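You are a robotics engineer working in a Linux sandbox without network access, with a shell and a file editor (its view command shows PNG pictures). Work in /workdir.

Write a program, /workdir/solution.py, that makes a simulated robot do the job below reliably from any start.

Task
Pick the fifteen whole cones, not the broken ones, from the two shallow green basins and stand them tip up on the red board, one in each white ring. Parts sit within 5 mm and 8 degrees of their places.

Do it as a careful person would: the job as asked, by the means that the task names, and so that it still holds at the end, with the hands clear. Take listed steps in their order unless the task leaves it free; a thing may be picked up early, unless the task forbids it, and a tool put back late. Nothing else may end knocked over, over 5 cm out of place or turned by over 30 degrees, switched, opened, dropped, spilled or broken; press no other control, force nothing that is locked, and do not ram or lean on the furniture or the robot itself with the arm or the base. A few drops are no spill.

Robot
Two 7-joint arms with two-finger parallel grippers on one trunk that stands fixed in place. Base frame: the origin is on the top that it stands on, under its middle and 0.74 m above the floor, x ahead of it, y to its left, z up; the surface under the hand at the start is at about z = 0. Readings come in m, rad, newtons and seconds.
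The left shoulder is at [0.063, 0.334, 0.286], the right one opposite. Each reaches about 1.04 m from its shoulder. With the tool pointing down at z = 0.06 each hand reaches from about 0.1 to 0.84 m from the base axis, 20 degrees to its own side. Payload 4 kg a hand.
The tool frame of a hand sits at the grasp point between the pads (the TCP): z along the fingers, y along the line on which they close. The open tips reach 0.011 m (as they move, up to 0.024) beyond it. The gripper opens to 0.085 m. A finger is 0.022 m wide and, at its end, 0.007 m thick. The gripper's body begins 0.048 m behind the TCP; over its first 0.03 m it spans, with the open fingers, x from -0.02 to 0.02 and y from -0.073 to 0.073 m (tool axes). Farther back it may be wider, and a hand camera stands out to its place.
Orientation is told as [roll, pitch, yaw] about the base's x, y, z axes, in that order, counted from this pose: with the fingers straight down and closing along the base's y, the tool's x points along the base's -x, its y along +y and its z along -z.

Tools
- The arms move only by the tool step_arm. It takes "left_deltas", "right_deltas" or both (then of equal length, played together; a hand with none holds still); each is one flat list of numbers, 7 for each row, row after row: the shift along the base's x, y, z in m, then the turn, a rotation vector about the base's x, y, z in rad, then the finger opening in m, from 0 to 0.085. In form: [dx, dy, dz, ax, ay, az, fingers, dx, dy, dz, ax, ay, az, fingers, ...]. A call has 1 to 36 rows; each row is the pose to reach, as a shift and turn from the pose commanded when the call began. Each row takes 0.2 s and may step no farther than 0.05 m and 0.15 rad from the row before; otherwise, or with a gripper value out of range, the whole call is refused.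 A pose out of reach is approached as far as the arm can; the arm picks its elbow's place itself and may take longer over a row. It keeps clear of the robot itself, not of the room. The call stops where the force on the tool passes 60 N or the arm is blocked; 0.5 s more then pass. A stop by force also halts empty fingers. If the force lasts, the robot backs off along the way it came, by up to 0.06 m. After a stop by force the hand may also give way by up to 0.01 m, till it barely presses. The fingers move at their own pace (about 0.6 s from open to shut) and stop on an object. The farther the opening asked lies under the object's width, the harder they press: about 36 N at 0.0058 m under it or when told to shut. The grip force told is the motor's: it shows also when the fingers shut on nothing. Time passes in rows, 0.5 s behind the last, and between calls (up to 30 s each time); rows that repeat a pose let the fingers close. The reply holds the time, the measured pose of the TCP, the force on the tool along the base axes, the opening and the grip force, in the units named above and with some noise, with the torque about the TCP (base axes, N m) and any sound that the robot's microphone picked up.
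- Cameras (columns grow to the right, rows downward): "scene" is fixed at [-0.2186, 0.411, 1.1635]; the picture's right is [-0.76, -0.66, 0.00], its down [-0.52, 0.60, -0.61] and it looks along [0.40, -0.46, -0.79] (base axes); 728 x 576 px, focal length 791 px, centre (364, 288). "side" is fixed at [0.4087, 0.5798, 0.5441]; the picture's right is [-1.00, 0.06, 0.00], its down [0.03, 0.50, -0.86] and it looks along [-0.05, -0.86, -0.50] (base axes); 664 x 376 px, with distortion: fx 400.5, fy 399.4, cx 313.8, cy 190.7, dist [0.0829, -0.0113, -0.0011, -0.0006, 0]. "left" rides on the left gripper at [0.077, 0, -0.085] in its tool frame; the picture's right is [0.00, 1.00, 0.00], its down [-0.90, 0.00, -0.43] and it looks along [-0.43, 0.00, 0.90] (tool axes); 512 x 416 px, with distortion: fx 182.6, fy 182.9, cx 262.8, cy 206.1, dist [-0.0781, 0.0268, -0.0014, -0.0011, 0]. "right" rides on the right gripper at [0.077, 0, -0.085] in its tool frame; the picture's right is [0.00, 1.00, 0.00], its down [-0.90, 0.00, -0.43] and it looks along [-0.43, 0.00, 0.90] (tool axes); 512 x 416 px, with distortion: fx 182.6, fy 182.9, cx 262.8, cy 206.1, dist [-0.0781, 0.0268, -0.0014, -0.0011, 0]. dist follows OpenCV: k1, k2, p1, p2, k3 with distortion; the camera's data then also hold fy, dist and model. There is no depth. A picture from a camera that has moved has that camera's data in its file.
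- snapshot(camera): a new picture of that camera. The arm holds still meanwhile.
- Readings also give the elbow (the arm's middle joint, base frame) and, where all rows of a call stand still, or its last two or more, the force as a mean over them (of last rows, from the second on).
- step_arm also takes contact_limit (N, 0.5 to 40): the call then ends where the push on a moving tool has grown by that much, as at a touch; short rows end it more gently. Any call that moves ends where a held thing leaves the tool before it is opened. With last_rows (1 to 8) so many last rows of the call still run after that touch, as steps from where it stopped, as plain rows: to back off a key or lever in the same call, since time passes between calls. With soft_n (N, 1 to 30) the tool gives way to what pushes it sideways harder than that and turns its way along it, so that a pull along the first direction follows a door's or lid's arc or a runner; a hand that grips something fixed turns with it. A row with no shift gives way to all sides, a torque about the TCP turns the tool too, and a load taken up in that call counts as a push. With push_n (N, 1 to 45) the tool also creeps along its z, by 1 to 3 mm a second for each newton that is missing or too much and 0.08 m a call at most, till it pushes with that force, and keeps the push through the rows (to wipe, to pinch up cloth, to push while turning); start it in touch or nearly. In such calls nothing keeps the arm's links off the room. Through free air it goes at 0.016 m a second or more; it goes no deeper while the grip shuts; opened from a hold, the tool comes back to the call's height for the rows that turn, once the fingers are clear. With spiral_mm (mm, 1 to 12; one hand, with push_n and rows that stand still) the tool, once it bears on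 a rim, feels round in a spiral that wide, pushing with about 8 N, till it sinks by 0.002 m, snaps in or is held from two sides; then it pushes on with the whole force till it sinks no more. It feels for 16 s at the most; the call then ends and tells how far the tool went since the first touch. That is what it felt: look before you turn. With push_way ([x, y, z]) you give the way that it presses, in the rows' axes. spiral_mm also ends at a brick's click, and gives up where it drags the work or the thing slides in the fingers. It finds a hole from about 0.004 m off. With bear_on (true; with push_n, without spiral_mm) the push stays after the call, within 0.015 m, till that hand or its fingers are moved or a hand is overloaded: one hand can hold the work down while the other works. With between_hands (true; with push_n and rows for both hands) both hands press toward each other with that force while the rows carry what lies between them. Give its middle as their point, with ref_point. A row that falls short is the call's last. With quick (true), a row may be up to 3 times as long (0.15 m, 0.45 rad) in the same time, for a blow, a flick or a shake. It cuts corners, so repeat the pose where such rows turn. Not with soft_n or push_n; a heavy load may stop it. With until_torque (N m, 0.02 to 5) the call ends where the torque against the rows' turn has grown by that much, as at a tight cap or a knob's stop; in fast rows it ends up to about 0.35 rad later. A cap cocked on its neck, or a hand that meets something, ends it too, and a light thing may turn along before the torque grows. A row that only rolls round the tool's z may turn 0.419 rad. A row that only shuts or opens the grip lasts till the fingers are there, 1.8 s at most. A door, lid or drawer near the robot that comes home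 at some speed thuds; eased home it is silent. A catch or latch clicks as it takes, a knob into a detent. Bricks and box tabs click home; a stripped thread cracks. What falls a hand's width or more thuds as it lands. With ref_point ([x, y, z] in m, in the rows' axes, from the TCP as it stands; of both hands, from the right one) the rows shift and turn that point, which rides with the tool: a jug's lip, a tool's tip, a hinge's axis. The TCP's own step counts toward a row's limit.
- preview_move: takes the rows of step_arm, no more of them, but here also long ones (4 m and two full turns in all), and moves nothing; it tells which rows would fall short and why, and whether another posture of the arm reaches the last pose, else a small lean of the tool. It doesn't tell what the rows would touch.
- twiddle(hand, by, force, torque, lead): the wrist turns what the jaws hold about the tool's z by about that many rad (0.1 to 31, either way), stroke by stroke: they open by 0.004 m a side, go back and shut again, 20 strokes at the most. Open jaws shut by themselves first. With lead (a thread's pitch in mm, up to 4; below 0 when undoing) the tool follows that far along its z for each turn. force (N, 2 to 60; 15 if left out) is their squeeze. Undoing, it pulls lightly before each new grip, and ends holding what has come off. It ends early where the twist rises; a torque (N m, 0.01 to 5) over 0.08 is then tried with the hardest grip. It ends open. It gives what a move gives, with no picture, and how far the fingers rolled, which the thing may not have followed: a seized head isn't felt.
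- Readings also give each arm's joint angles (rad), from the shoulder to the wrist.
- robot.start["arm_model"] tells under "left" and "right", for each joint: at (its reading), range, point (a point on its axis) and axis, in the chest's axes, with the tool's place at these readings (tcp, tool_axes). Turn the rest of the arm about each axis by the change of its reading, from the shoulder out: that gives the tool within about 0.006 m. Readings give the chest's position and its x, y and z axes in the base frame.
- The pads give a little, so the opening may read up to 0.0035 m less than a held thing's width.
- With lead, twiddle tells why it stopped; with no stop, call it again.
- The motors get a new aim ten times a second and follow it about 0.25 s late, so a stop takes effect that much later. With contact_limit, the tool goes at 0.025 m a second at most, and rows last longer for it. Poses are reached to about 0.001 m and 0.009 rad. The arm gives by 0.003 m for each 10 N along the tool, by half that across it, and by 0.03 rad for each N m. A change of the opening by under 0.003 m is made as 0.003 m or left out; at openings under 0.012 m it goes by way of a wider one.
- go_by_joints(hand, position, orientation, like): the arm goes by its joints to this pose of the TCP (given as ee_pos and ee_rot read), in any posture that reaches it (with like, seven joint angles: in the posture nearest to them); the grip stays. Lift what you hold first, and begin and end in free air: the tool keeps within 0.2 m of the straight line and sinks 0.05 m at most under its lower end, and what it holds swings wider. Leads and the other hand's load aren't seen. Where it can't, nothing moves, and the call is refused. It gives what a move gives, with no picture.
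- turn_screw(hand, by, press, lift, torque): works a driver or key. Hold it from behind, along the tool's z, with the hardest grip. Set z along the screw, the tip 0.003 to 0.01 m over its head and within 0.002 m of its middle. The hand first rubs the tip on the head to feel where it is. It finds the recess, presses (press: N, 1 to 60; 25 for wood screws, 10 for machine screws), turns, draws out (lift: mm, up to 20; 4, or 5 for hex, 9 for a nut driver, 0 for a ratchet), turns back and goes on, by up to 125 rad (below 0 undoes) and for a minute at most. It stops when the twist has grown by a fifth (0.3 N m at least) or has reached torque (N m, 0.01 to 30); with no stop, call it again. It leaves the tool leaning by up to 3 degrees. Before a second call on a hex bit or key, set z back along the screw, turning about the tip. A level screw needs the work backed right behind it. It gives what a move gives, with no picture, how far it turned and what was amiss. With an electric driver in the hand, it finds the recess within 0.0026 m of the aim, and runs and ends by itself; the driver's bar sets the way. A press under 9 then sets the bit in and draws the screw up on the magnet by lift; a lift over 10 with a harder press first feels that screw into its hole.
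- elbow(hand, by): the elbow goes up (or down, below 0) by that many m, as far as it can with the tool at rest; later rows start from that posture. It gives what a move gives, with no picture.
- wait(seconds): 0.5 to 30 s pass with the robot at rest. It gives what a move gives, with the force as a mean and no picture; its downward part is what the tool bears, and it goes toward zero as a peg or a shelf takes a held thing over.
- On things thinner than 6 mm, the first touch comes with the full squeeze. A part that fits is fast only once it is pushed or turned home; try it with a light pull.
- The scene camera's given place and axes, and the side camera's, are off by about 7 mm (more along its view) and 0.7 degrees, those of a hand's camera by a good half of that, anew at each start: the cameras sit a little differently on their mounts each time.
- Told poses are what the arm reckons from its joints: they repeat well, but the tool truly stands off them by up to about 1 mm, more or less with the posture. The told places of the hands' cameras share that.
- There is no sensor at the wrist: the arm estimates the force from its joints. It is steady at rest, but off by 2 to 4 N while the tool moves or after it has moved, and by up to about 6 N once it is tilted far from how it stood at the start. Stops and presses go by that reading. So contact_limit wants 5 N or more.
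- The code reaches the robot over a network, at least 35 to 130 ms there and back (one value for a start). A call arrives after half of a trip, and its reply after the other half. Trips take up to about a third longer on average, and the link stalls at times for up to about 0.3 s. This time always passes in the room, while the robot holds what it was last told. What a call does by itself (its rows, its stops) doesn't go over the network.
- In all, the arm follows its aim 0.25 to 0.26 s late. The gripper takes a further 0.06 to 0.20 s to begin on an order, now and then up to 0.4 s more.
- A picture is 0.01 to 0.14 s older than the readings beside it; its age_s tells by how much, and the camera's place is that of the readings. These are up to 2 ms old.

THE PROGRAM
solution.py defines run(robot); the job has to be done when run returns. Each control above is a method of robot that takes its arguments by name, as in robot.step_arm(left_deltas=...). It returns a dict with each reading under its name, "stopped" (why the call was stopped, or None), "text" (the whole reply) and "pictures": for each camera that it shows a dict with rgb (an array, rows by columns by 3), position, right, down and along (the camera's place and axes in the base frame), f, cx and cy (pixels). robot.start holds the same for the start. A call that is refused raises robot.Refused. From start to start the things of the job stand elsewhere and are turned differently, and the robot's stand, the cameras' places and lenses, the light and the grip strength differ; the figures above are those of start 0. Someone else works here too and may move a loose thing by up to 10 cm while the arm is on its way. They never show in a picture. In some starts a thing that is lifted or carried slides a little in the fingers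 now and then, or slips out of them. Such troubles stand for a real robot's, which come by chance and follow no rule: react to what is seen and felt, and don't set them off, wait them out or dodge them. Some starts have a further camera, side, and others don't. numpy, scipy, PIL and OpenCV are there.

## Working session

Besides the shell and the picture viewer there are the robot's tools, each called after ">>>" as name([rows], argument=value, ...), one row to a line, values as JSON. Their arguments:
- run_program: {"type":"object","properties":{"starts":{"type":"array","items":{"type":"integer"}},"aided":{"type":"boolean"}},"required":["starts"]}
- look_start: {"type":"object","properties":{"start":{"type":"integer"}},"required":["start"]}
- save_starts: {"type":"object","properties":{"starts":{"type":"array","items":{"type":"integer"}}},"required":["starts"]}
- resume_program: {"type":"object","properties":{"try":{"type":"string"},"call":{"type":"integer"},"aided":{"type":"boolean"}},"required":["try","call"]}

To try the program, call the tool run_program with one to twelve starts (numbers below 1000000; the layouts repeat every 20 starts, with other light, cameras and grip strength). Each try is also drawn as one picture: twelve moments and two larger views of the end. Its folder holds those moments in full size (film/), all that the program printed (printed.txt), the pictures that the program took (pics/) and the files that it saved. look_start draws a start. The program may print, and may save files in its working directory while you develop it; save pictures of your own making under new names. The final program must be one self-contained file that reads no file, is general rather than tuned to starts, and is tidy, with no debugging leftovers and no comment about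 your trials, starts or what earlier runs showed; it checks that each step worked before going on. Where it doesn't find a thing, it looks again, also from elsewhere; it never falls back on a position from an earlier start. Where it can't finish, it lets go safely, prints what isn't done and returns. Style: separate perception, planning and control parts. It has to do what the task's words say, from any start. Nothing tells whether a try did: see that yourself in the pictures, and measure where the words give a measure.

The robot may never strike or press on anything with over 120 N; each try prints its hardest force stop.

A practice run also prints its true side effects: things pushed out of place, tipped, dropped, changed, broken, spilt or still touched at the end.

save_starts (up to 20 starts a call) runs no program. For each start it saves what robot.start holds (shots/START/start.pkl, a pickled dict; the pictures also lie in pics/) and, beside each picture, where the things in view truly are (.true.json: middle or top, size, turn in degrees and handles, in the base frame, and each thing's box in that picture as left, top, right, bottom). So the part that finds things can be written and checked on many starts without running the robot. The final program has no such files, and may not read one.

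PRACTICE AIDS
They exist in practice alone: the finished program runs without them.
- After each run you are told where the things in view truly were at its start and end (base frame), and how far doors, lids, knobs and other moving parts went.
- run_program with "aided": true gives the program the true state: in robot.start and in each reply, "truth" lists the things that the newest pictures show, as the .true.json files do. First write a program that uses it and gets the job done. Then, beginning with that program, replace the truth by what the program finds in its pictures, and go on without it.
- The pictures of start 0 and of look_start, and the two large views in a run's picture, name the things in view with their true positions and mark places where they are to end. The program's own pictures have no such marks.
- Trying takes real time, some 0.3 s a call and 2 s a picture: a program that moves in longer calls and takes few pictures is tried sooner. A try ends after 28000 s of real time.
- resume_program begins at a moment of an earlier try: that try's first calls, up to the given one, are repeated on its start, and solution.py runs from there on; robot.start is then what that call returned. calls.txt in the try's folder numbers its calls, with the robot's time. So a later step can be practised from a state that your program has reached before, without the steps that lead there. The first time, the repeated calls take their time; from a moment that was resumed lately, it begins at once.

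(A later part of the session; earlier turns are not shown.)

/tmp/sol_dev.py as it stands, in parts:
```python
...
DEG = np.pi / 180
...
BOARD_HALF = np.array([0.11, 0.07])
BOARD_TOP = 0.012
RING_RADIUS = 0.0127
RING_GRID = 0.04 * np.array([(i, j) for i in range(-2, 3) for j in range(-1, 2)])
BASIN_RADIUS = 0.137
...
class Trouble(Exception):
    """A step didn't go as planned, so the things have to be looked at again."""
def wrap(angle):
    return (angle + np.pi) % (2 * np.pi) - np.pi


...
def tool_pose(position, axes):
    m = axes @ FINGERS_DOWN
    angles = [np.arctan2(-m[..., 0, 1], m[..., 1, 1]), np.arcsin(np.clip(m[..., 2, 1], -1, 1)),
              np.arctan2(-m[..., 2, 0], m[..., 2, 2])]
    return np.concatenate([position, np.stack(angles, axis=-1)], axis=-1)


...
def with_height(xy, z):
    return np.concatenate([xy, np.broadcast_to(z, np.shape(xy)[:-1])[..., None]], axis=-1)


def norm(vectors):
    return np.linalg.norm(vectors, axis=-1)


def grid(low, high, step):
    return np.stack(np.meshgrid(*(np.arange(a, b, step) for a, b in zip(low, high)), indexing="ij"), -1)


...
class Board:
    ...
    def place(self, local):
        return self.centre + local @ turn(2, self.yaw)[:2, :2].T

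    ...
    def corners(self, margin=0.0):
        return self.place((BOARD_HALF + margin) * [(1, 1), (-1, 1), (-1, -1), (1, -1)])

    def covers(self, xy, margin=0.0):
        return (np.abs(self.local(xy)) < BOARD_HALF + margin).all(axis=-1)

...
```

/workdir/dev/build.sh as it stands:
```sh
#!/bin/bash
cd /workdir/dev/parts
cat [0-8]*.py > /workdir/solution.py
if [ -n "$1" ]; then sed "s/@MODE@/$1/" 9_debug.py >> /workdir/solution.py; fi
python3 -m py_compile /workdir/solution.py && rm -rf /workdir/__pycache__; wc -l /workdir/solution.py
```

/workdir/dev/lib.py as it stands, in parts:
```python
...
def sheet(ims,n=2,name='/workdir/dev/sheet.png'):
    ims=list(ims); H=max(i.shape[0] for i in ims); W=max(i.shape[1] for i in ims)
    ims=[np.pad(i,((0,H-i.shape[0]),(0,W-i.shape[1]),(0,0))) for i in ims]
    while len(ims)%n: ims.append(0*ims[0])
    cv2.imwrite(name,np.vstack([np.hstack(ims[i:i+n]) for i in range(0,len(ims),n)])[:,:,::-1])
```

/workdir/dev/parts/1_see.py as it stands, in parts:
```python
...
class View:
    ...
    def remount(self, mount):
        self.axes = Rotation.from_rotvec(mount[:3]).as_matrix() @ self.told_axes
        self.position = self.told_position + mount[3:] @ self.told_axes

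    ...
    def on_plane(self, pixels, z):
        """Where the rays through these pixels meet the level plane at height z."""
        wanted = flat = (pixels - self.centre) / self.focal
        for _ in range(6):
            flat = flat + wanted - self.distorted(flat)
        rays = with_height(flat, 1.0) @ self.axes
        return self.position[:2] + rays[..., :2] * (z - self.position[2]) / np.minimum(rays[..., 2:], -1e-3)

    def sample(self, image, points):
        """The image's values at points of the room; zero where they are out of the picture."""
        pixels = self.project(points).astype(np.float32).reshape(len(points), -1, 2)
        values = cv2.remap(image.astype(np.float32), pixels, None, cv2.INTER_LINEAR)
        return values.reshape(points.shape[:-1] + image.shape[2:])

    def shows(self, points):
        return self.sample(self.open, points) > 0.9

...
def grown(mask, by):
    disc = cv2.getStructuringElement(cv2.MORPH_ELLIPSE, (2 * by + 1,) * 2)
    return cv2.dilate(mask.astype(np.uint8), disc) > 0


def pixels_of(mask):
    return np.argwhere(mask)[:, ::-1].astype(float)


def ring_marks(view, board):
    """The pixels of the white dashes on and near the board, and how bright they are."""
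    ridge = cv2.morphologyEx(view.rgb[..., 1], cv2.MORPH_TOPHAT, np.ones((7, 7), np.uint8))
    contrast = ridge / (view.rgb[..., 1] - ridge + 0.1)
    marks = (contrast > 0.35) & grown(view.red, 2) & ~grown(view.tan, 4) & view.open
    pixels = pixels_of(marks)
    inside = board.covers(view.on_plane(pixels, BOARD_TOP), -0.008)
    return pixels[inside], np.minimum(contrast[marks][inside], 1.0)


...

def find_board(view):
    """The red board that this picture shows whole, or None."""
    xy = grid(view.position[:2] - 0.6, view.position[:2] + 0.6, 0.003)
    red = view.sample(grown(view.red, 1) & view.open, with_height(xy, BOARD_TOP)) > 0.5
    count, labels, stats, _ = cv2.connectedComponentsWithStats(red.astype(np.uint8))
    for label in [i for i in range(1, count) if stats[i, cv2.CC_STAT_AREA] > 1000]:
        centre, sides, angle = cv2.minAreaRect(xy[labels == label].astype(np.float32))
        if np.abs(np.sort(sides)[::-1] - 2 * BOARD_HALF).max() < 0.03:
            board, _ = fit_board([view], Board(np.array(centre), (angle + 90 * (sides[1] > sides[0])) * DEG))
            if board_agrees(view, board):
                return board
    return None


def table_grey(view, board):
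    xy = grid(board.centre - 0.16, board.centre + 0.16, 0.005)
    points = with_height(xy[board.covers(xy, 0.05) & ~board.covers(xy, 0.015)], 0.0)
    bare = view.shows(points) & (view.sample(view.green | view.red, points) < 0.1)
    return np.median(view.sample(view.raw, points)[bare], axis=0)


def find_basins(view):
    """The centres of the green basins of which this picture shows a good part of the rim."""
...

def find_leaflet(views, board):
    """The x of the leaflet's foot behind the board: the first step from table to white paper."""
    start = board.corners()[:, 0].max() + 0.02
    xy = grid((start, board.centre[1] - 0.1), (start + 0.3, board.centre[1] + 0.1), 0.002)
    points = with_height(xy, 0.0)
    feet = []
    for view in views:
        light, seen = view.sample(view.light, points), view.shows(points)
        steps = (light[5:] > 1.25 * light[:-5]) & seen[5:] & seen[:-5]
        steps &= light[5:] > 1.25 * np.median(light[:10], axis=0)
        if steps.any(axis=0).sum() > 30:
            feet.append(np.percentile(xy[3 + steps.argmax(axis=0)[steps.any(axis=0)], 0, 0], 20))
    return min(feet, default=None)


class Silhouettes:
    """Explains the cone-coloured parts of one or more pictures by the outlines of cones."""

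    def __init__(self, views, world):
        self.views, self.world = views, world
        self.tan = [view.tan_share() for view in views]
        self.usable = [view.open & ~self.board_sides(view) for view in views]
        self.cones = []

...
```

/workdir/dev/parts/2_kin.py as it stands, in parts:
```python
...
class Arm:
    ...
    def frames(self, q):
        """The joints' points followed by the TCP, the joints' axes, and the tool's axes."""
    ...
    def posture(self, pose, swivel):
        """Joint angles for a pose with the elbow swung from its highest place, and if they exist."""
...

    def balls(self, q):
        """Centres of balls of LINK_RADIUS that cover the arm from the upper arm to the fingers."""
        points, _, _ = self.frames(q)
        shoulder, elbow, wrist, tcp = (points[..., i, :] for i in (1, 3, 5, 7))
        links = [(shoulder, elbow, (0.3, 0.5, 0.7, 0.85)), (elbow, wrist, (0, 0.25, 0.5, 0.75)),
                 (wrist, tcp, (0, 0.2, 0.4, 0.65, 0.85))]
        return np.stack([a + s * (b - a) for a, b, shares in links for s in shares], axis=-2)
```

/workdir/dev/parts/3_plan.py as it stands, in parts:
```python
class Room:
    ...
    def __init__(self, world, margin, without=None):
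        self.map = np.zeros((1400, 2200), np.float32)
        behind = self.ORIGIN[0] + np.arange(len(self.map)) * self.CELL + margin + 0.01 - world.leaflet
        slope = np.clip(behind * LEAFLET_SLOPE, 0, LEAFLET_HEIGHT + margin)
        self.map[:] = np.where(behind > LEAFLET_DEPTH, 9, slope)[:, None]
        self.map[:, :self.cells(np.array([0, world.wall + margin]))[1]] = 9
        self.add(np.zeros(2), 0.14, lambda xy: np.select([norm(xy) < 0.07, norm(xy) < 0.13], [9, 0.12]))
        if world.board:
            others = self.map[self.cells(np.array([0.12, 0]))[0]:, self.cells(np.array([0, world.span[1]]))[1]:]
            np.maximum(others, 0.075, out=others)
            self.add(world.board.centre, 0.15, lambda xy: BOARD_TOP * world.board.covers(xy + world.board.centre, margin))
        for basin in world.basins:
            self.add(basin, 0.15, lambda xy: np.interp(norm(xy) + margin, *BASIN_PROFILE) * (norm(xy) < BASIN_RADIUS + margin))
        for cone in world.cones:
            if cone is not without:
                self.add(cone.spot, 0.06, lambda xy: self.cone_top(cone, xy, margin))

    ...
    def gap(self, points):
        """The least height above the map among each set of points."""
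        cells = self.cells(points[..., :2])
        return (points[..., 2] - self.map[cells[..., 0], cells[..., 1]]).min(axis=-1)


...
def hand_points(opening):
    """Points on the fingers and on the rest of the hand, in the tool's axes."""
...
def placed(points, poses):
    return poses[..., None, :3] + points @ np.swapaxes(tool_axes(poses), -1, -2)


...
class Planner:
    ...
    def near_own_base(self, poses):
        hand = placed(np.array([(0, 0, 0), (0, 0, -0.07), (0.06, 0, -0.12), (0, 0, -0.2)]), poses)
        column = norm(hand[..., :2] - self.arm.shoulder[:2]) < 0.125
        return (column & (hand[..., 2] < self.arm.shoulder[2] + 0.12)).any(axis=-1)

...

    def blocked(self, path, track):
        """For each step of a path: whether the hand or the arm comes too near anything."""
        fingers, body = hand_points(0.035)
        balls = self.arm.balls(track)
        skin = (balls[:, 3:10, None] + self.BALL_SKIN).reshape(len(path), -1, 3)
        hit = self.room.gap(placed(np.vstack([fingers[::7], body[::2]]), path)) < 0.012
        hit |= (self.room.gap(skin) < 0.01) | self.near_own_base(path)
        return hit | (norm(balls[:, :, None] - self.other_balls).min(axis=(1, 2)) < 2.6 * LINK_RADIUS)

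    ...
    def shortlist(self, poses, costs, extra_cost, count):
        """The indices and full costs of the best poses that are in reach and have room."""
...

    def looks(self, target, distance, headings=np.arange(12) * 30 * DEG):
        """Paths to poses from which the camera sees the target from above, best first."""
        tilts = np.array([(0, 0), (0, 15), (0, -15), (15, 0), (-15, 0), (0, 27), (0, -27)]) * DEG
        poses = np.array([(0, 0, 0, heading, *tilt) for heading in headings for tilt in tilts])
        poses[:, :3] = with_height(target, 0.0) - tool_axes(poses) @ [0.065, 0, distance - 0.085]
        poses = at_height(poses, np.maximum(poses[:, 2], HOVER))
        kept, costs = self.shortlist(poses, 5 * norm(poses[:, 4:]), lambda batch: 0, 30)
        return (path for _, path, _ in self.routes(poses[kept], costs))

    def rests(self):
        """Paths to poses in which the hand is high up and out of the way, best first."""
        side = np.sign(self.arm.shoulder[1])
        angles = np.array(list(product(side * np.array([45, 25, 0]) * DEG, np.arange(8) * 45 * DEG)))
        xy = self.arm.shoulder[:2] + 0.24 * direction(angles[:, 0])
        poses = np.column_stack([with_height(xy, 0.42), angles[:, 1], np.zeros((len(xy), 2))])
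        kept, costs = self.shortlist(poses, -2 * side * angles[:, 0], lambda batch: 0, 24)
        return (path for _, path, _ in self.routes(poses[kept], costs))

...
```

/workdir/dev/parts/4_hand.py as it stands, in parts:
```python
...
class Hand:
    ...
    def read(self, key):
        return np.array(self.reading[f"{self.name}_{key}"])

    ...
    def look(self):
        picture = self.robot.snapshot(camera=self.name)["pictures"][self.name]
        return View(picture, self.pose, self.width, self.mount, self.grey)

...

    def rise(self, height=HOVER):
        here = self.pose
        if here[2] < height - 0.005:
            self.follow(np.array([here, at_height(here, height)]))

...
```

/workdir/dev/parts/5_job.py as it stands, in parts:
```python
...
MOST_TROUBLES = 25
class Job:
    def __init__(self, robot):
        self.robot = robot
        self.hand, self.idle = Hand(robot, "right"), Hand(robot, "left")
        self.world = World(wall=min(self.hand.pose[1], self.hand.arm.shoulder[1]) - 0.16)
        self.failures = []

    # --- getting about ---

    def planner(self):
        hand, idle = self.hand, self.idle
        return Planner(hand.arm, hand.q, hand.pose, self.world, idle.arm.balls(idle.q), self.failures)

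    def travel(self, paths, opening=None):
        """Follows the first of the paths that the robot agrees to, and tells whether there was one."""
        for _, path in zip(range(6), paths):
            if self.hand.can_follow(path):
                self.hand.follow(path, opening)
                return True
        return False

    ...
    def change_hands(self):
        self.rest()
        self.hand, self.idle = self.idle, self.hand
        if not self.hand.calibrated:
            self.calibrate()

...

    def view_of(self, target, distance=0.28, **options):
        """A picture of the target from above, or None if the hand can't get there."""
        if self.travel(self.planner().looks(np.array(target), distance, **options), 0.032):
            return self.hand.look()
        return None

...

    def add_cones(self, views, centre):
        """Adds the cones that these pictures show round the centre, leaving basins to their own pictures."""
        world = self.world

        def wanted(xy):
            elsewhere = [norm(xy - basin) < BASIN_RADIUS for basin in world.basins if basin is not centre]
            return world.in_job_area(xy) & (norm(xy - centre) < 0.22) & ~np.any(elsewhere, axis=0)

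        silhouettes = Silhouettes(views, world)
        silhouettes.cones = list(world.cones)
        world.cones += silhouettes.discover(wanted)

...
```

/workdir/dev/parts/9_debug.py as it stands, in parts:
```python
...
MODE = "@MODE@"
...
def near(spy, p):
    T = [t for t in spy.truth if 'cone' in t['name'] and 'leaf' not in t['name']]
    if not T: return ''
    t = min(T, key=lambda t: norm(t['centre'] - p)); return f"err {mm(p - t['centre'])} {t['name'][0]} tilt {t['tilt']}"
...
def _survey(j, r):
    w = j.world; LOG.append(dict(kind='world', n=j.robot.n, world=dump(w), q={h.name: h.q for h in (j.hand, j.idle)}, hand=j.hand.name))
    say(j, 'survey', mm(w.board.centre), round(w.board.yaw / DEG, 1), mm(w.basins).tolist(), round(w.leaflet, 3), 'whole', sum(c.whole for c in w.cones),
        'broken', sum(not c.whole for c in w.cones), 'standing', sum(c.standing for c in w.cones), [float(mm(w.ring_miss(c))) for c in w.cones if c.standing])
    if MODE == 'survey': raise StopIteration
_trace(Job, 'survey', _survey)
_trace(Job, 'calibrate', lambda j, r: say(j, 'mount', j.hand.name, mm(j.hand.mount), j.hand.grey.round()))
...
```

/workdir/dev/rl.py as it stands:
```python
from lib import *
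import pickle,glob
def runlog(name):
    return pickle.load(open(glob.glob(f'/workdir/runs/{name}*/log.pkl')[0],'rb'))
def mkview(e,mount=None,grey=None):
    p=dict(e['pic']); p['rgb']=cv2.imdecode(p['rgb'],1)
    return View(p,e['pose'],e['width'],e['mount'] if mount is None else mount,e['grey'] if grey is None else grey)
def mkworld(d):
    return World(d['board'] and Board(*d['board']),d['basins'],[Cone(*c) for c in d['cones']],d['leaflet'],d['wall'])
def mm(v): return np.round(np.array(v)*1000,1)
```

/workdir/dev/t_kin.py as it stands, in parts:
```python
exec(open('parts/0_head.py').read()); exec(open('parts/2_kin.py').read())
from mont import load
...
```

View /workdir/dev/sheet.png

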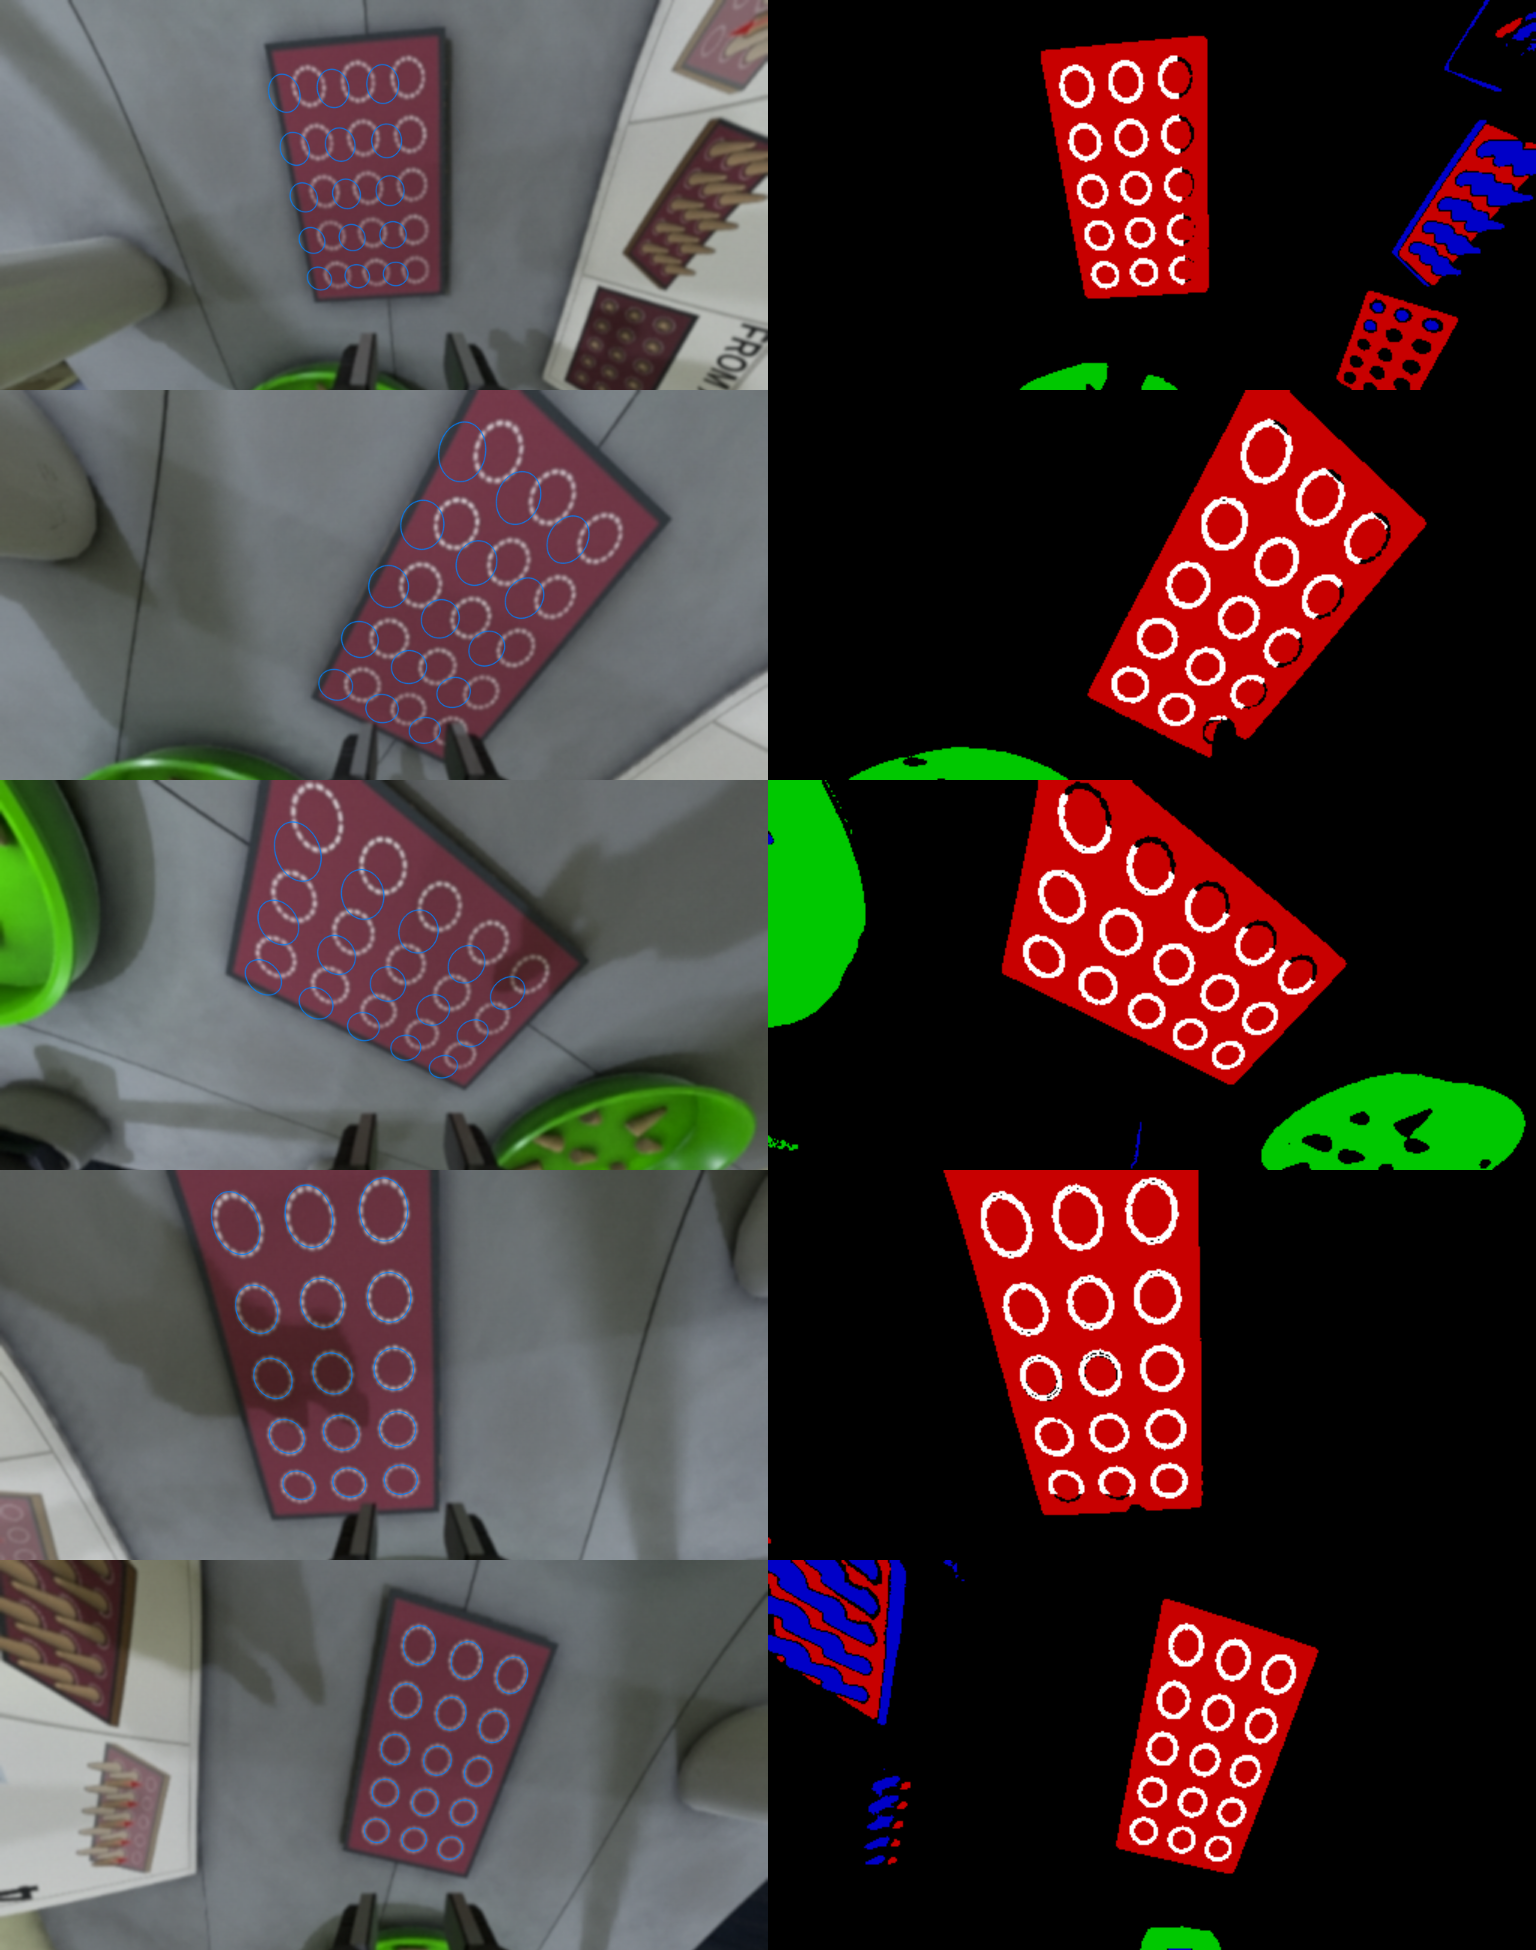

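```bash
cd /workdir/dev; python3 - <<'EOF'
p='parts/1_see.py'; s=open(p).read()
a=s.index('def ring_marks'); b=s.index('def find_board')
s=s[:a]+'''class RingMarks:
    """The pixels of the white dashes on the board, each with the ring that it is nearest to."""

    def __init__(self, view, board):
        ridge = cv2.morphologyEx(view.rgb[..., 1], cv2.MORPH_TOPHAT, np.ones((7, 7), np.uint8))
        contrast = ridge / (view.rgb[..., 1] - ridge + 0.1)
        marks = (contrast > 0.35) & grown(view.red, 2) & ~grown(view.tan, 4) & view.open
        marks[marks] = board.covers(view.on_plane(pixels_of(marks), BOARD_TOP), -0.008)
        self.view, self.pixels, self.weights = view, pixels_of(marks), np.minimum(contrast[marks], 1.0)
        local = board.local(view.on_plane(self.pixels, BOARD_TOP))
        self.rings = RING_GRID[norm(local[:, None] - RING_GRID).argmin(axis=1)]

    def misses(self, board):
        return norm(self.view.on_plane(self.pixels, BOARD_TOP) - board.place(self.rings)) - RING_RADIUS


def fit_rings(all_marks, board, mount=()):
    """The board's pose that suits the marks best. If a mount is given, the camera's is fitted too."""
    def misses(values):
        for marks in all_marks if len(mount) else ():
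            marks.view.remount(values[3:])
        parts = [marks.weights * marks.misses(Board(values[:2], values[2])) for marks in all_marks]
        return 1000 * np.concatenate(parts + [(values - first) / 20])

    first = np.r_[board.centre, board.yaw, mount]
    values = least_squares(misses, first, loss="soft_l1", x_scale=0.01).x
    misses(values)
    return Board(values[:2], values[2]), values[3:]


def fit_board(views, board):
    for _ in range(2):
        board, _ = fit_rings([RingMarks(view, board) for view in views], board)
    return board


def board_agrees(view, board):
    """Whether the rings and the red of the board are where this pose of it puts them."""
    misses = RingMarks(view, board).misses(board)
    if len(misses) < 40 or np.mean(np.abs(misses) < 0.0035) < 0.75:
        return False
    xy = board.place(grid(-BOARD_HALF - 0.03, BOARD_HALF + 0.03, 0.003))
    points = with_height(xy, BOARD_TOP)
    red = view.sample(view.red, points) > 0.5
    bare = view.shows(points) & (view.sample(grown(view.tan, 4), points) < 0.5)
    plain = board.covers(xy, -0.012) & (np.abs(norm(xy[..., None, :] - board.rings) - RING_RADIUS) > 0.005).all(axis=-1)
    astray = (red & ~board.covers(xy, 0.005)) | (~red & plain)
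    return np.sum(astray & bare) < 0.06 * np.sum(red & bare)


'''+s[b:]
s=s.replace('''            board, _ = fit_board([view], Board(np.array(centre), (angle + 90 * (sides[1] > sides[0])) * DEG))
''','''            board = fit_board([view], Board(np.array(centre), (angle + 90 * (sides[1] > sides[0])) * DEG))
''')
s=s.replace('''def table_grey(''','''def fit_mount(views, mount):
    """The board's pose and the camera's mount from pictures of the whole board, or None if they disagree."""
    pairs = [(view, board) for view in views if (board := find_board(view))]
    if len(pairs) < 3:
        return None
    first = pairs[0][1]
    marks = [RingMarks(view, replace(board, yaw=first.yaw + wrap(2 * (board.yaw - first.yaw)) / 2)) for view, board in pairs]
    board, mount = fit_rings(marks, first, mount)
    agreed = all(norm(fit_board([view], board).centre - board.centre) < 0.0015 for view, _ in pairs)
    return (board, mount) if agreed else None


def table_grey(''')
a=s.index('def find_leaflet'); b=s.index('class Silhouettes')
s=s[:a]+'''def find_leaflet(views, board):
    """The x of the leaflet's foot behind the board: the first straight step from table to white
    paper that all the pictures show in the same place. Without one it is taken to be near."""
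    edge = board.corners()[:, 0].max()
    xy = grid((edge + 0.02, -0.08), (edge + 0.32, 0.081), 0.002)
    feet = []
    for skew in np.linspace(-0.16, 0.16, 9):
        points = with_height(xy @ [[1, 0], [skew, 1]] + (0, board.centre[1]), 0.0)
        steps = []
        for view in views:
            light, seen = view.sample(view.light, points), view.shows(points)
            steps.append((light[5:] > 1.22 * light[:-5]) & (light[5:] > 1.1) & seen[5:] & seen[:-5])
        rows = np.flatnonzero(np.all(steps, axis=0).mean(axis=1) > 0.7)
        if len(rows):
            feet.append(xy[rows[0] + 3, 0, 0])
    return min(feet, default=edge + 0.09)


'''+s[b:]
open(p,'w').write(s)

p='parts/2_kin.py'; s=open(p).read()
s=s.replace('''    def balls(self, q):''','''    def elbow_sag(self, q):
        """How far the elbow is from its highest place for this pose of the tool, and how far below it."""
        points, _, tool = self.frames(q)
        highest = self.frames(self.posture(tool_pose(points[7], tool), 0.0)[0])[0][3]
        return norm(highest - points[3]), highest[2] - points[3, 2]

    def balls(self, q):''')
open(p,'w').write(s)

p='parts/3_plan.py'; s=open(p).read()
s=s.replace("np.select([norm(xy) < 0.07, norm(xy) < 0.13], [9, 0.12])","np.select([norm(xy) < 0.085, norm(xy) < 0.13], [9, 0.12])")
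s=s.replace('''        kept, costs = self.shortlist(poses, 5 * norm(poses[:, 4:]), lambda batch: 0, 30)''','''        kept, costs = self.shortlist(poses, 5 * norm(poses[:, 4:]), lambda batch: self.air_cost(poses[batch]), 30)''')
s=s.replace('''-2 * side * angles[:, 0], lambda batch: 0, 24)''','''-2 * side * angles[:, 0], lambda batch: self.air_cost(poses[batch]), 24)''')
s=s.replace('''    def blocked(self, path, track):
        """For each step of a path: whether the hand or the arm comes too near anything."""
        fingers, body = hand_points(0.035)
''','''    def air_cost(self, poses):
        """0 where the hand is well clear of everything, else infinite."""
        fingers, body = hand_points(0.035)
        return np.where(self.room.gap(placed(np.vstack([fingers[::7], body[::2]]), poses)) < 0.012, np.inf, 0)

    def blocked(self, path, track):
        """For each step of a path: whether the hand or the arm comes too near anything."""
''')
s=s.replace('''        hit = self.room.gap(placed(np.vstack([fingers[::7], body[::2]]), path)) < 0.012
        hit |= (self.room.gap(skin) < 0.01) | self.near_own_base(path)
''','''        hit = (self.air_cost(path) > 0) | (self.room.gap(skin) < 0.01) | self.near_own_base(path)
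''')
s=s.replace("headings=np.arange(12) * 30 * DEG):","headings):")
open(p,'w').write(s)

p='parts/4_hand.py'; s=open(p).read()
s=s.replace('''    def rise(self''','''    def lift_elbow(self):
        away, below = self.arm.elbow_sag(self.q)
        if away > 0.08 and below > 0.01:
            self.reading = self.robot.elbow(hand=self.name, by=float(below))

    def rise(self''')
open(p,'w').write(s)

p='parts/5_job.py'; s=open(p).read()
s=s.replace('''        hand, idle = self.hand, self.idle
        return Planner''','''        hand, idle = self.hand, self.idle
        hand.lift_elbow()
        return Planner''')
a=s.index('    def view_of'); b=s.index('    def add_cones')
s=s[:a]+'''    def view_of(self, target, distance=0.28, headings=np.arange(12) * 30 * DEG):
        """A picture of the target from above, or None if the hand can't get there."""
        if self.travel(self.planner().looks(np.array(target), distance, headings), 0.032):
            return self.hand.look()
        return None

    def views_of(self, target):
        """Two pictures of the target from different places, by whichever hand can take them."""
        for last in (False, True):
            views = [self.view_of(target + (shift, 0)) for shift in (-0.04, 0.04)]
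            if all(views):
                return views
            if not last:
                self.change_hands()
        raise Trouble("neither hand can look at a part of the table")

    def search(self):
        """Looks along the table from high up until the board and both basins have been seen."""
        world, board, basins = self.world, None, []
        middle = world.board.centre[1] if world.board else -0.2
        for shift in (0, -0.15, 0.15, -0.3, 0.3, 0.45):
            view = self.view_of((0.32, middle + shift), 0.38, np.array([0, 0.3, -0.3, np.pi]))
            if not view:
                continue
            if not board and (board := find_board(view)):
                self.hand.grey = table_grey(view, board)
            basins += [new for new in find_basins(view) if all(norm(new - old) > BASIN_RADIUS for old in basins)]
            if board and len(basins) >= 2:
                world.board, world.basins = board, sorted(basins, key=lambda basin: norm(basin - board.centre))[:2]
                world.wall = min(world.wall, min(basin[1] for basin in world.basins) - 0.21)
                return
        raise Trouble("the board and the two basins can't all be seen")

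    def calibrate(self):
        """Finds how the camera sits on the hand, from pictures of the rings taken from several sides."""
        centre, views = self.world.board.centre, []
        line = centre - self.hand.arm.shoulder[:2]
        for turned, shift, distance in ((90, 0.04, 0.3), (90, -0.03, 0.26), (0, 0, 0.24), (-90, -0.03, 0.26), (-90, 0.04, 0.3)):
            heading = np.arctan2(line[1], line[0]) + turned * DEG
            view = self.view_of(centre + (shift, 0), distance, heading + np.array([0, 0.3, -0.3]))
            if view and self.hand.grey is None:
                self.hand.grey = table_grey(view, self.world.board)
            views += [view] if view else []
        result = fit_mount(views, self.hand.mount)
        if not result:
            raise Trouble("the pictures of the board don't agree")
        self.world.board, self.hand.mount = result
        self.hand.calibrated = True

    def track_board(self, view):
        board = fit_board([view], self.world.board)
        if norm(board.centre - self.world.board.centre) > 0.004 or not board_agrees(view, board):
            raise Trouble("the board isn't where it was")
        self.world.board = board

    def survey(self):
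        """Looks closely at the board and the basins, and finds all cones in and around them."""
        world = self.world
        if not self.located:
            self.search()
        self.located = False
        if not self.hand.calibrated:
            self.calibrate()
        views = self.views_of(world.board.centre)
        board = fit_board(views, world.board)
        if not all(board_agrees(view, board) for view in views):
            raise Trouble("the board isn't where it was")
        world.board, world.leaflet = board, find_leaflet(views, board)
        areas = [(board.centre, views)]
        for index in np.argsort([norm(basin - self.hand.arm.shoulder[:2]) for basin in world.basins]):
            views = self.views_of(world.basins[index])
            rims = [rim for view in views for rim in find_basins(view) if norm(rim - world.basins[index]) < 0.05]
            if len(rims) < 2 or norm(rims[0] - rims[-1]) > 0.006:
                raise Trouble("a basin isn't where it was")
            world.basins[index] = np.mean(rims, axis=0)
            areas.append((world.basins[index], views))
        world.cones, self.located = [], True
        for centre, views in areas:
            self.add_cones(views, centre)

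'''+s[b:]
s=s.replace("        self.failures = []\n","        self.failures = []\n        self.located = False  # whether the board and the basins are thought to be where they were last seen\n")
open(p,'w').write(s)
p='parts/9_debug.py'; s=open(p).read()
s=s.replace("if MODE == 'survey': raise StopIteration","if MODE == 'survey': raise StopIteration\nif MODE == 'survey': MOST_TROUBLES = 1")
open(p,'w').write(s)
EOF
cat > t1.py <<'EOF'
from rl import *
L=[e for e in runlog('006') if e['kind']=='look']
for k in (1,7,13):
    vs=[mkview(e) for e in L[k:k+5]]
    print([find_board(v) is not None for v in vs])
    r=fit_mount(vs,np.zeros(6)); print(r)
    b=r[0]; print(find_leaflet([vs[0],vs[4]],b))
EOF
python3 t1.py; ./build.sh survey
```

```text
[True, True, True, True, True]
(Board(centre=array([ 0.34527949, -0.25816917]), yaw=np.float64(1.572125274029582)), array([ 0.00098682,  0.00422809, -0.00295942, -0.00717395,  0.00469982,
        0.00112707]))
0.5054256092920738
[True, True, True, True, True]
(Board(centre=array([ 0.34534644, -0.25816073]), yaw=np.float64(1.5700646571178778)), array([ 0.00306221,  0.00640131, -0.00451824, -0.00675829,  0.00407876,
        0.00117884]))
0.5054269093446768
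[True, True, True, True, True]
(Board(centre=array([ 0.34529332, -0.25828424]), yaw=np.float64(1.5739329327867253)), array([ 0.00199708,  0.00414262, -0.00100195, -0.00690863,  0.00439764,
        0.00122284]))
0.5056380046915484
1435 /workdir/solution.py
```

```bash
cd /workdir/dev; cat > t1.py <<'EOF'
from rl import *
L=[e for e in runlog('006') if e['kind']=='look']
vs=[mkview(e) for e in L[1:6]]
b,m=fit_mount(vs,np.zeros(6))
xy=grid((0.4,-0.55),(0.75,0.05),0.001)
ims=[(v.sample(v.raw,with_height(xy,0.))*v.shows(with_height(xy,0.))[...,None]).astype(np.uint8)[::-1,::-1] for v in (vs[0],vs[4])]
sheet(ims)
EOF
python3 t1.py
```

```text
(no output)
```

View /workdir/dev/sheet.png

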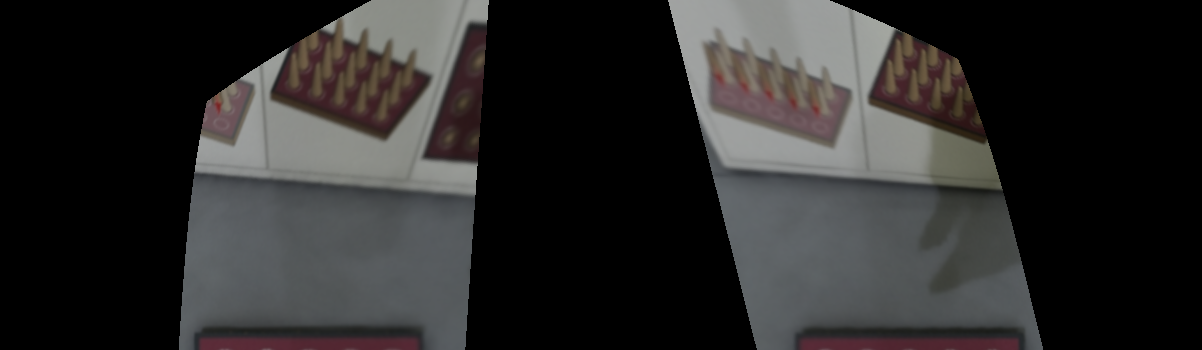

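```bash
cd /workdir/dev; python3 - <<'EOF'
p='parts/1_see.py'; s=open(p).read()
s=s.replace("(light[5:] > 1.22 * light[:-5]) & (light[5:] > 1.1) & seen[5:] & seen[:-5]","(light[5:] > 1.2 * light[:-5]) & seen[5:] & seen[:-5]")
s=s.replace("    return min(feet, default=edge + 0.09)","    return min(feet) - 0.015 if feet else edge + 0.09")
open(p,'w').write(s)
EOF
cat > t1.py <<'EOF'
from rl import *
L=[e for e in runlog('006') if e['kind']=='look']
vs=[mkview(e) for e in L[1:6]]
b,m=fit_mount(vs,np.zeros(6))
print(find_leaflet([vs[0],vs[4]],b),find_leaflet([vs[0]],b),find_leaflet([vs[4]],b))
EOF
python3 t1.py; ./build.sh survey
```

```text
0.550425609292074 0.550425609292074 0.548425609292074
1435 /workdir/solution.py
```

>>> run_program(starts=[0,1,8], aided=true)

```text
start 0: the program ran to its end; ended at 51 s after 51 calls; force stops 0; side effects: none; picture: runs/007_start0/film.png
truly, at the start (base frame, m): whole cone middle [0.245, 0.125, 0.01], turned -76.0 degrees; whole cone middle [0.224, 0.007, 0.01], turned -106.0 degrees; whole cone middle [0.292, 0.022, 0.01], turned 0.0 degrees; whole cone middle [0.304, -0.031, 0.01], turned 14.0 degrees; whole cone middle [0.304, 0.082, 0.01], turned 129.0 degrees; whole cone middle [0.307, 0.144, 0.01], turned -8.0 degrees; whole cone middle [0.361, 0.096, 0.01], turned -90.0 degrees; whole cone middle [0.364, 0.02, 0.01], turned 50.0 degrees; whole cone middle [0.209, -0.531, 0.01], turned -24.0 degrees; whole cone middle [0.192, -0.585, 0.01], turned -176.0 degrees; whole cone middle [0.269, -0.66, 0.01], turned 75.0 degrees; whole cone middle [0.267, -0.582, 0.01], turned 100.0 degrees; whole cone middle [0.347, -0.582, 0.01], turned 166.0 degrees; whole cone middle [0.263, -0.503, 0.01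], turned -72.0 degrees; whole cone middle [0.323, -0.641, 0.01], turned 98.0 degrees; broken cone middle [0.317, -0.517, 0.012], turned 87.0 degrees
truly, at the end (base frame, m): whole cone middle [0.245, 0.125, 0.01], turned -76.0 degrees; whole cone middle [0.224, 0.007, 0.01], turned -106.0 degrees; whole cone middle [0.292, 0.022, 0.01], turned 0.0 degrees; whole cone middle [0.304, -0.031, 0.01], turned 14.0 degrees; whole cone middle [0.304, 0.082, 0.01], turned 129.0 degrees; whole cone middle [0.307, 0.144, 0.01], turned -8.0 degrees; whole cone middle [0.361, 0.096, 0.01], turned -90.0 degrees; whole cone middle [0.364, 0.02, 0.01], turned 50.0 degrees; whole cone middle [0.209, -0.531, 0.01], turned -24.0 degrees; whole cone middle [0.192, -0.585, 0.01], turned -176.0 degrees; whole cone middle [0.269, -0.66, 0.01], turned 75.0 degrees; whole cone middle [0.267, -0.582, 0.01], turned 100.0 degrees; whole cone middle [0.347, -0.582, 0.01], turned 166.0 degrees; whole cone middle [0.263, -0.503, 0.01], turned -72.0 degrees; whole cone middle [0.323, -0.641, 0.01], turned 98.0 degrees; broken cone middle [0.317, -0.517, 0.012], turned 87.0 degrees
[21 25s] mount right [ 1.4  5.8 -1.1 -6.5  4.6  1. ] [91. 96. 99.]
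Looking again: a basin isn't where it was.
Looking again: a basin isn't where it was.
0 of 15 whole cones stand in their rings.
real 34 cpu 3 robot 50.7

start 1: the program ran to its end; ended at 57 s after 59 calls; force stops 0; side effects: none; picture: runs/007_start1/film.png
truly, at the start (base frame, m): whole cone middle [0.303, 0.389, 0.01], turned -78.0 degrees; whole cone middle [0.277, 0.272, 0.01], turned -108.0 degrees; whole cone middle [0.345, 0.284, 0.01], turned -2.0 degrees; whole cone middle [0.355, 0.231, 0.01], turned 12.0 degrees; whole cone middle [0.36, 0.344, 0.01], turned 127.0 degrees; whole cone middle [0.365, 0.406, 0.01], turned -10.0 degrees; whole cone middle [0.418, 0.355, 0.01], turned -93.0 degrees; whole cone middle [0.417, 0.279, 0.01], turned 48.0 degrees; whole cone middle [0.235, -0.233, 0.01], turned -16.0 degrees; whole cone middle [0.226, -0.289, 0.01], turned -168.0 degrees; whole cone middle [0.313, -0.352, 0.01], turned 82.0 degrees; whole cone middle [0.3, -0.276, 0.01], turned 108.0 degrees; whole cone middle [0.38, -0.264, 0.01], turned 173.0 degrees; whole cone middle [0.285, -0.198, 0.01], turned -64.0 degrees; whole cone middle [0.363, -0.326, 0.01], turned 106.0 degrees; shallow basin middle [0.34, 0.32, 0.021], turned 96.0 degrees
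truly, at the end (base frame, m): whole cone middle [0.303, 0.389, 0.01], turned -78.0 degrees; whole cone middle [0.277, 0.272, 0.01], turned -108.0 degrees; whole cone middle [0.345, 0.284, 0.01], turned -2.0 degrees; whole cone middle [0.355, 0.231, 0.01], turned 12.0 degrees; whole cone middle [0.36, 0.344, 0.01], turned 127.0 degrees; whole cone middle [0.365, 0.406, 0.01], turned -10.0 degrees; whole cone middle [0.418, 0.355, 0.01], turned -93.0 degrees; whole cone middle [0.417, 0.279, 0.01], turned 48.0 degrees; whole cone middle [0.235, -0.233, 0.01], turned -16.0 degrees; whole cone middle [0.226, -0.289, 0.01], turned -168.0 degrees; whole cone middle [0.313, -0.352, 0.01], turned 82.0 degrees; whole cone middle [0.3, -0.276, 0.01], turned 108.0 degrees; whole cone middle [0.38, -0.264, 0.01], turned 173.0 degrees; whole cone middle [0.285, -0.198, 0.01], turned -64.0 degrees; whole cone middle [0.363, -0.326, 0.01], turned 106.0 degrees; broken cone middle [0.263, -0.342, 0.012], turned 84.0 degrees
[29 32s] mount right [ 2.4 -8.5 -1.6  0.4  3.1 -0.1] [102. 104.  92.]
Looking again: a basin isn't where it was.
Looking again: a basin isn't where it was.
0 of 15 whole cones stand in their rings.
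real 37 cpu 3 robot 56.8

start 8: the program ran to its end; ended at 65 s after 56 calls; force stops 0; side effects: none; picture: runs/007_start8/film.png
truly, at the start (base frame, m): whole cone middle [0.274, -0.019, 0.01], turned -97.0 degrees; whole cone middle [0.211, -0.122, 0.01], turned -127.0 degrees; whole cone middle [0.279, -0.133, 0.01], turned -21.0 degrees; whole cone middle [0.271, -0.186, 0.01], turned -7.0 degrees; whole cone middle [0.313, -0.081, 0.01], turned 108.0 degrees; whole cone middle [0.338, -0.024, 0.01], turned -29.0 degrees; whole cone middle [0.371, -0.089, 0.01], turned -112.0 degrees; whole cone middle [0.346, -0.161, 0.01], turned 29.0 degrees; whole cone middle [0.239, -0.667, 0.01], turned -35.0 degrees; whole cone middle [0.213, -0.717, 0.01], turned 173.0 degrees; whole cone middle [0.273, -0.805, 0.01], turned 63.0 degrees; whole cone middle [0.287, -0.729, 0.01], turned 89.0 degrees; whole cone middle [0.365, -0.745, 0.01], turned 154.0 degrees; whole cone middle [0.298, -0.651, 0.01], turned -84.0 degrees; whole cone middle [0.329, -0.798, 0.01], turned 87.0 degrees; broken cone middle [0.229, -0.779, 0.012], turned 65.0 degrees
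truly, at the end (base frame, m): whole cone middle [0.274, -0.019, 0.01], turned -97.0 degrees; whole cone middle [0.211, -0.122, 0.01], turned -127.0 degrees; whole cone middle [0.279, -0.133, 0.01], turned -21.0 degrees; whole cone middle [0.271, -0.186, 0.01], turned -7.0 degrees; whole cone middle [0.313, -0.081, 0.01], turned 108.0 degrees; whole cone middle [0.338, -0.024, 0.01], turned -29.0 degrees; whole cone middle [0.371, -0.089, 0.01], turned -112.0 degrees; whole cone middle [0.346, -0.161, 0.01], turned 29.0 degrees; whole cone middle [0.239, -0.667, 0.01], turned -35.0 degrees; whole cone middle [0.213, -0.717, 0.01], turned 173.0 degrees; whole cone middle [0.273, -0.805, 0.01], turned 63.0 degrees; whole cone middle [0.287, -0.729, 0.01], turned 89.0 degrees; whole cone middle [0.365, -0.745, 0.01], turned 154.0 degrees; whole cone middle [0.298, -0.651, 0.01], turned -84.0 degrees; whole cone middle [0.329, -0.798, 0.01], turned 87.0 degrees; white cone tray middle [0.22, 0.45, 0.02], turned -90.0 degrees
    preview: right hand would fall short: row 19, 20 (row 19: joint 6, 7 at its end (1 is at the shoulder); short by 0.009 m and 1.623 rad; another posture of the arm reaches the last pose)
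[26 31s] mount right [-3.9  5.4  0.3  6.3  0.9 -3.1] [128. 122. 111.]
Looking again: a basin isn't where it was.
Looking again: a basin isn't where it was.
0 of 15 whole cones stand in their rings.
real 42 cpu 3 robot 65.2
```

```bash
cd /workdir; for d in runs/00[789]*; do echo $d; cut -c1-260 $d/printed.txt | head -20; done
```

```text
runs/007_start0
[21 25s] mount right [ 1.4  5.8 -1.1 -6.5  4.6  1. ] [91. 96. 99.]
Looking again: a basin isn't where it was.
Looking again: a basin isn't where it was.
0 of 15 whole cones stand in their rings.
real 34 cpu 3 robot 50.7
runs/007_start1
[29 32s] mount right [ 2.4 -8.5 -1.6  0.4  3.1 -0.1] [102. 104.  92.]
Looking again: a basin isn't where it was.
Looking again: a basin isn't where it was.
0 of 15 whole cones stand in their rings.
real 37 cpu 3 robot 56.8
runs/007_start8
    preview: right hand would fall short: row 19, 20 (row 19: joint 6, 7 at its end (1 is at the shoulder); short by 0.009 m and 1.623 rad; another posture of the arm reaches the last pose)
[26 31s] mount right [-3.9  5.4  0.3  6.3  0.9 -3.1] [128. 122. 111.]
Looking again: a basin isn't where it was.
Looking again: a basin isn't where it was.
0 of 15 whole cones stand in their rings.
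real 42 cpu 3 robot 65.2
```

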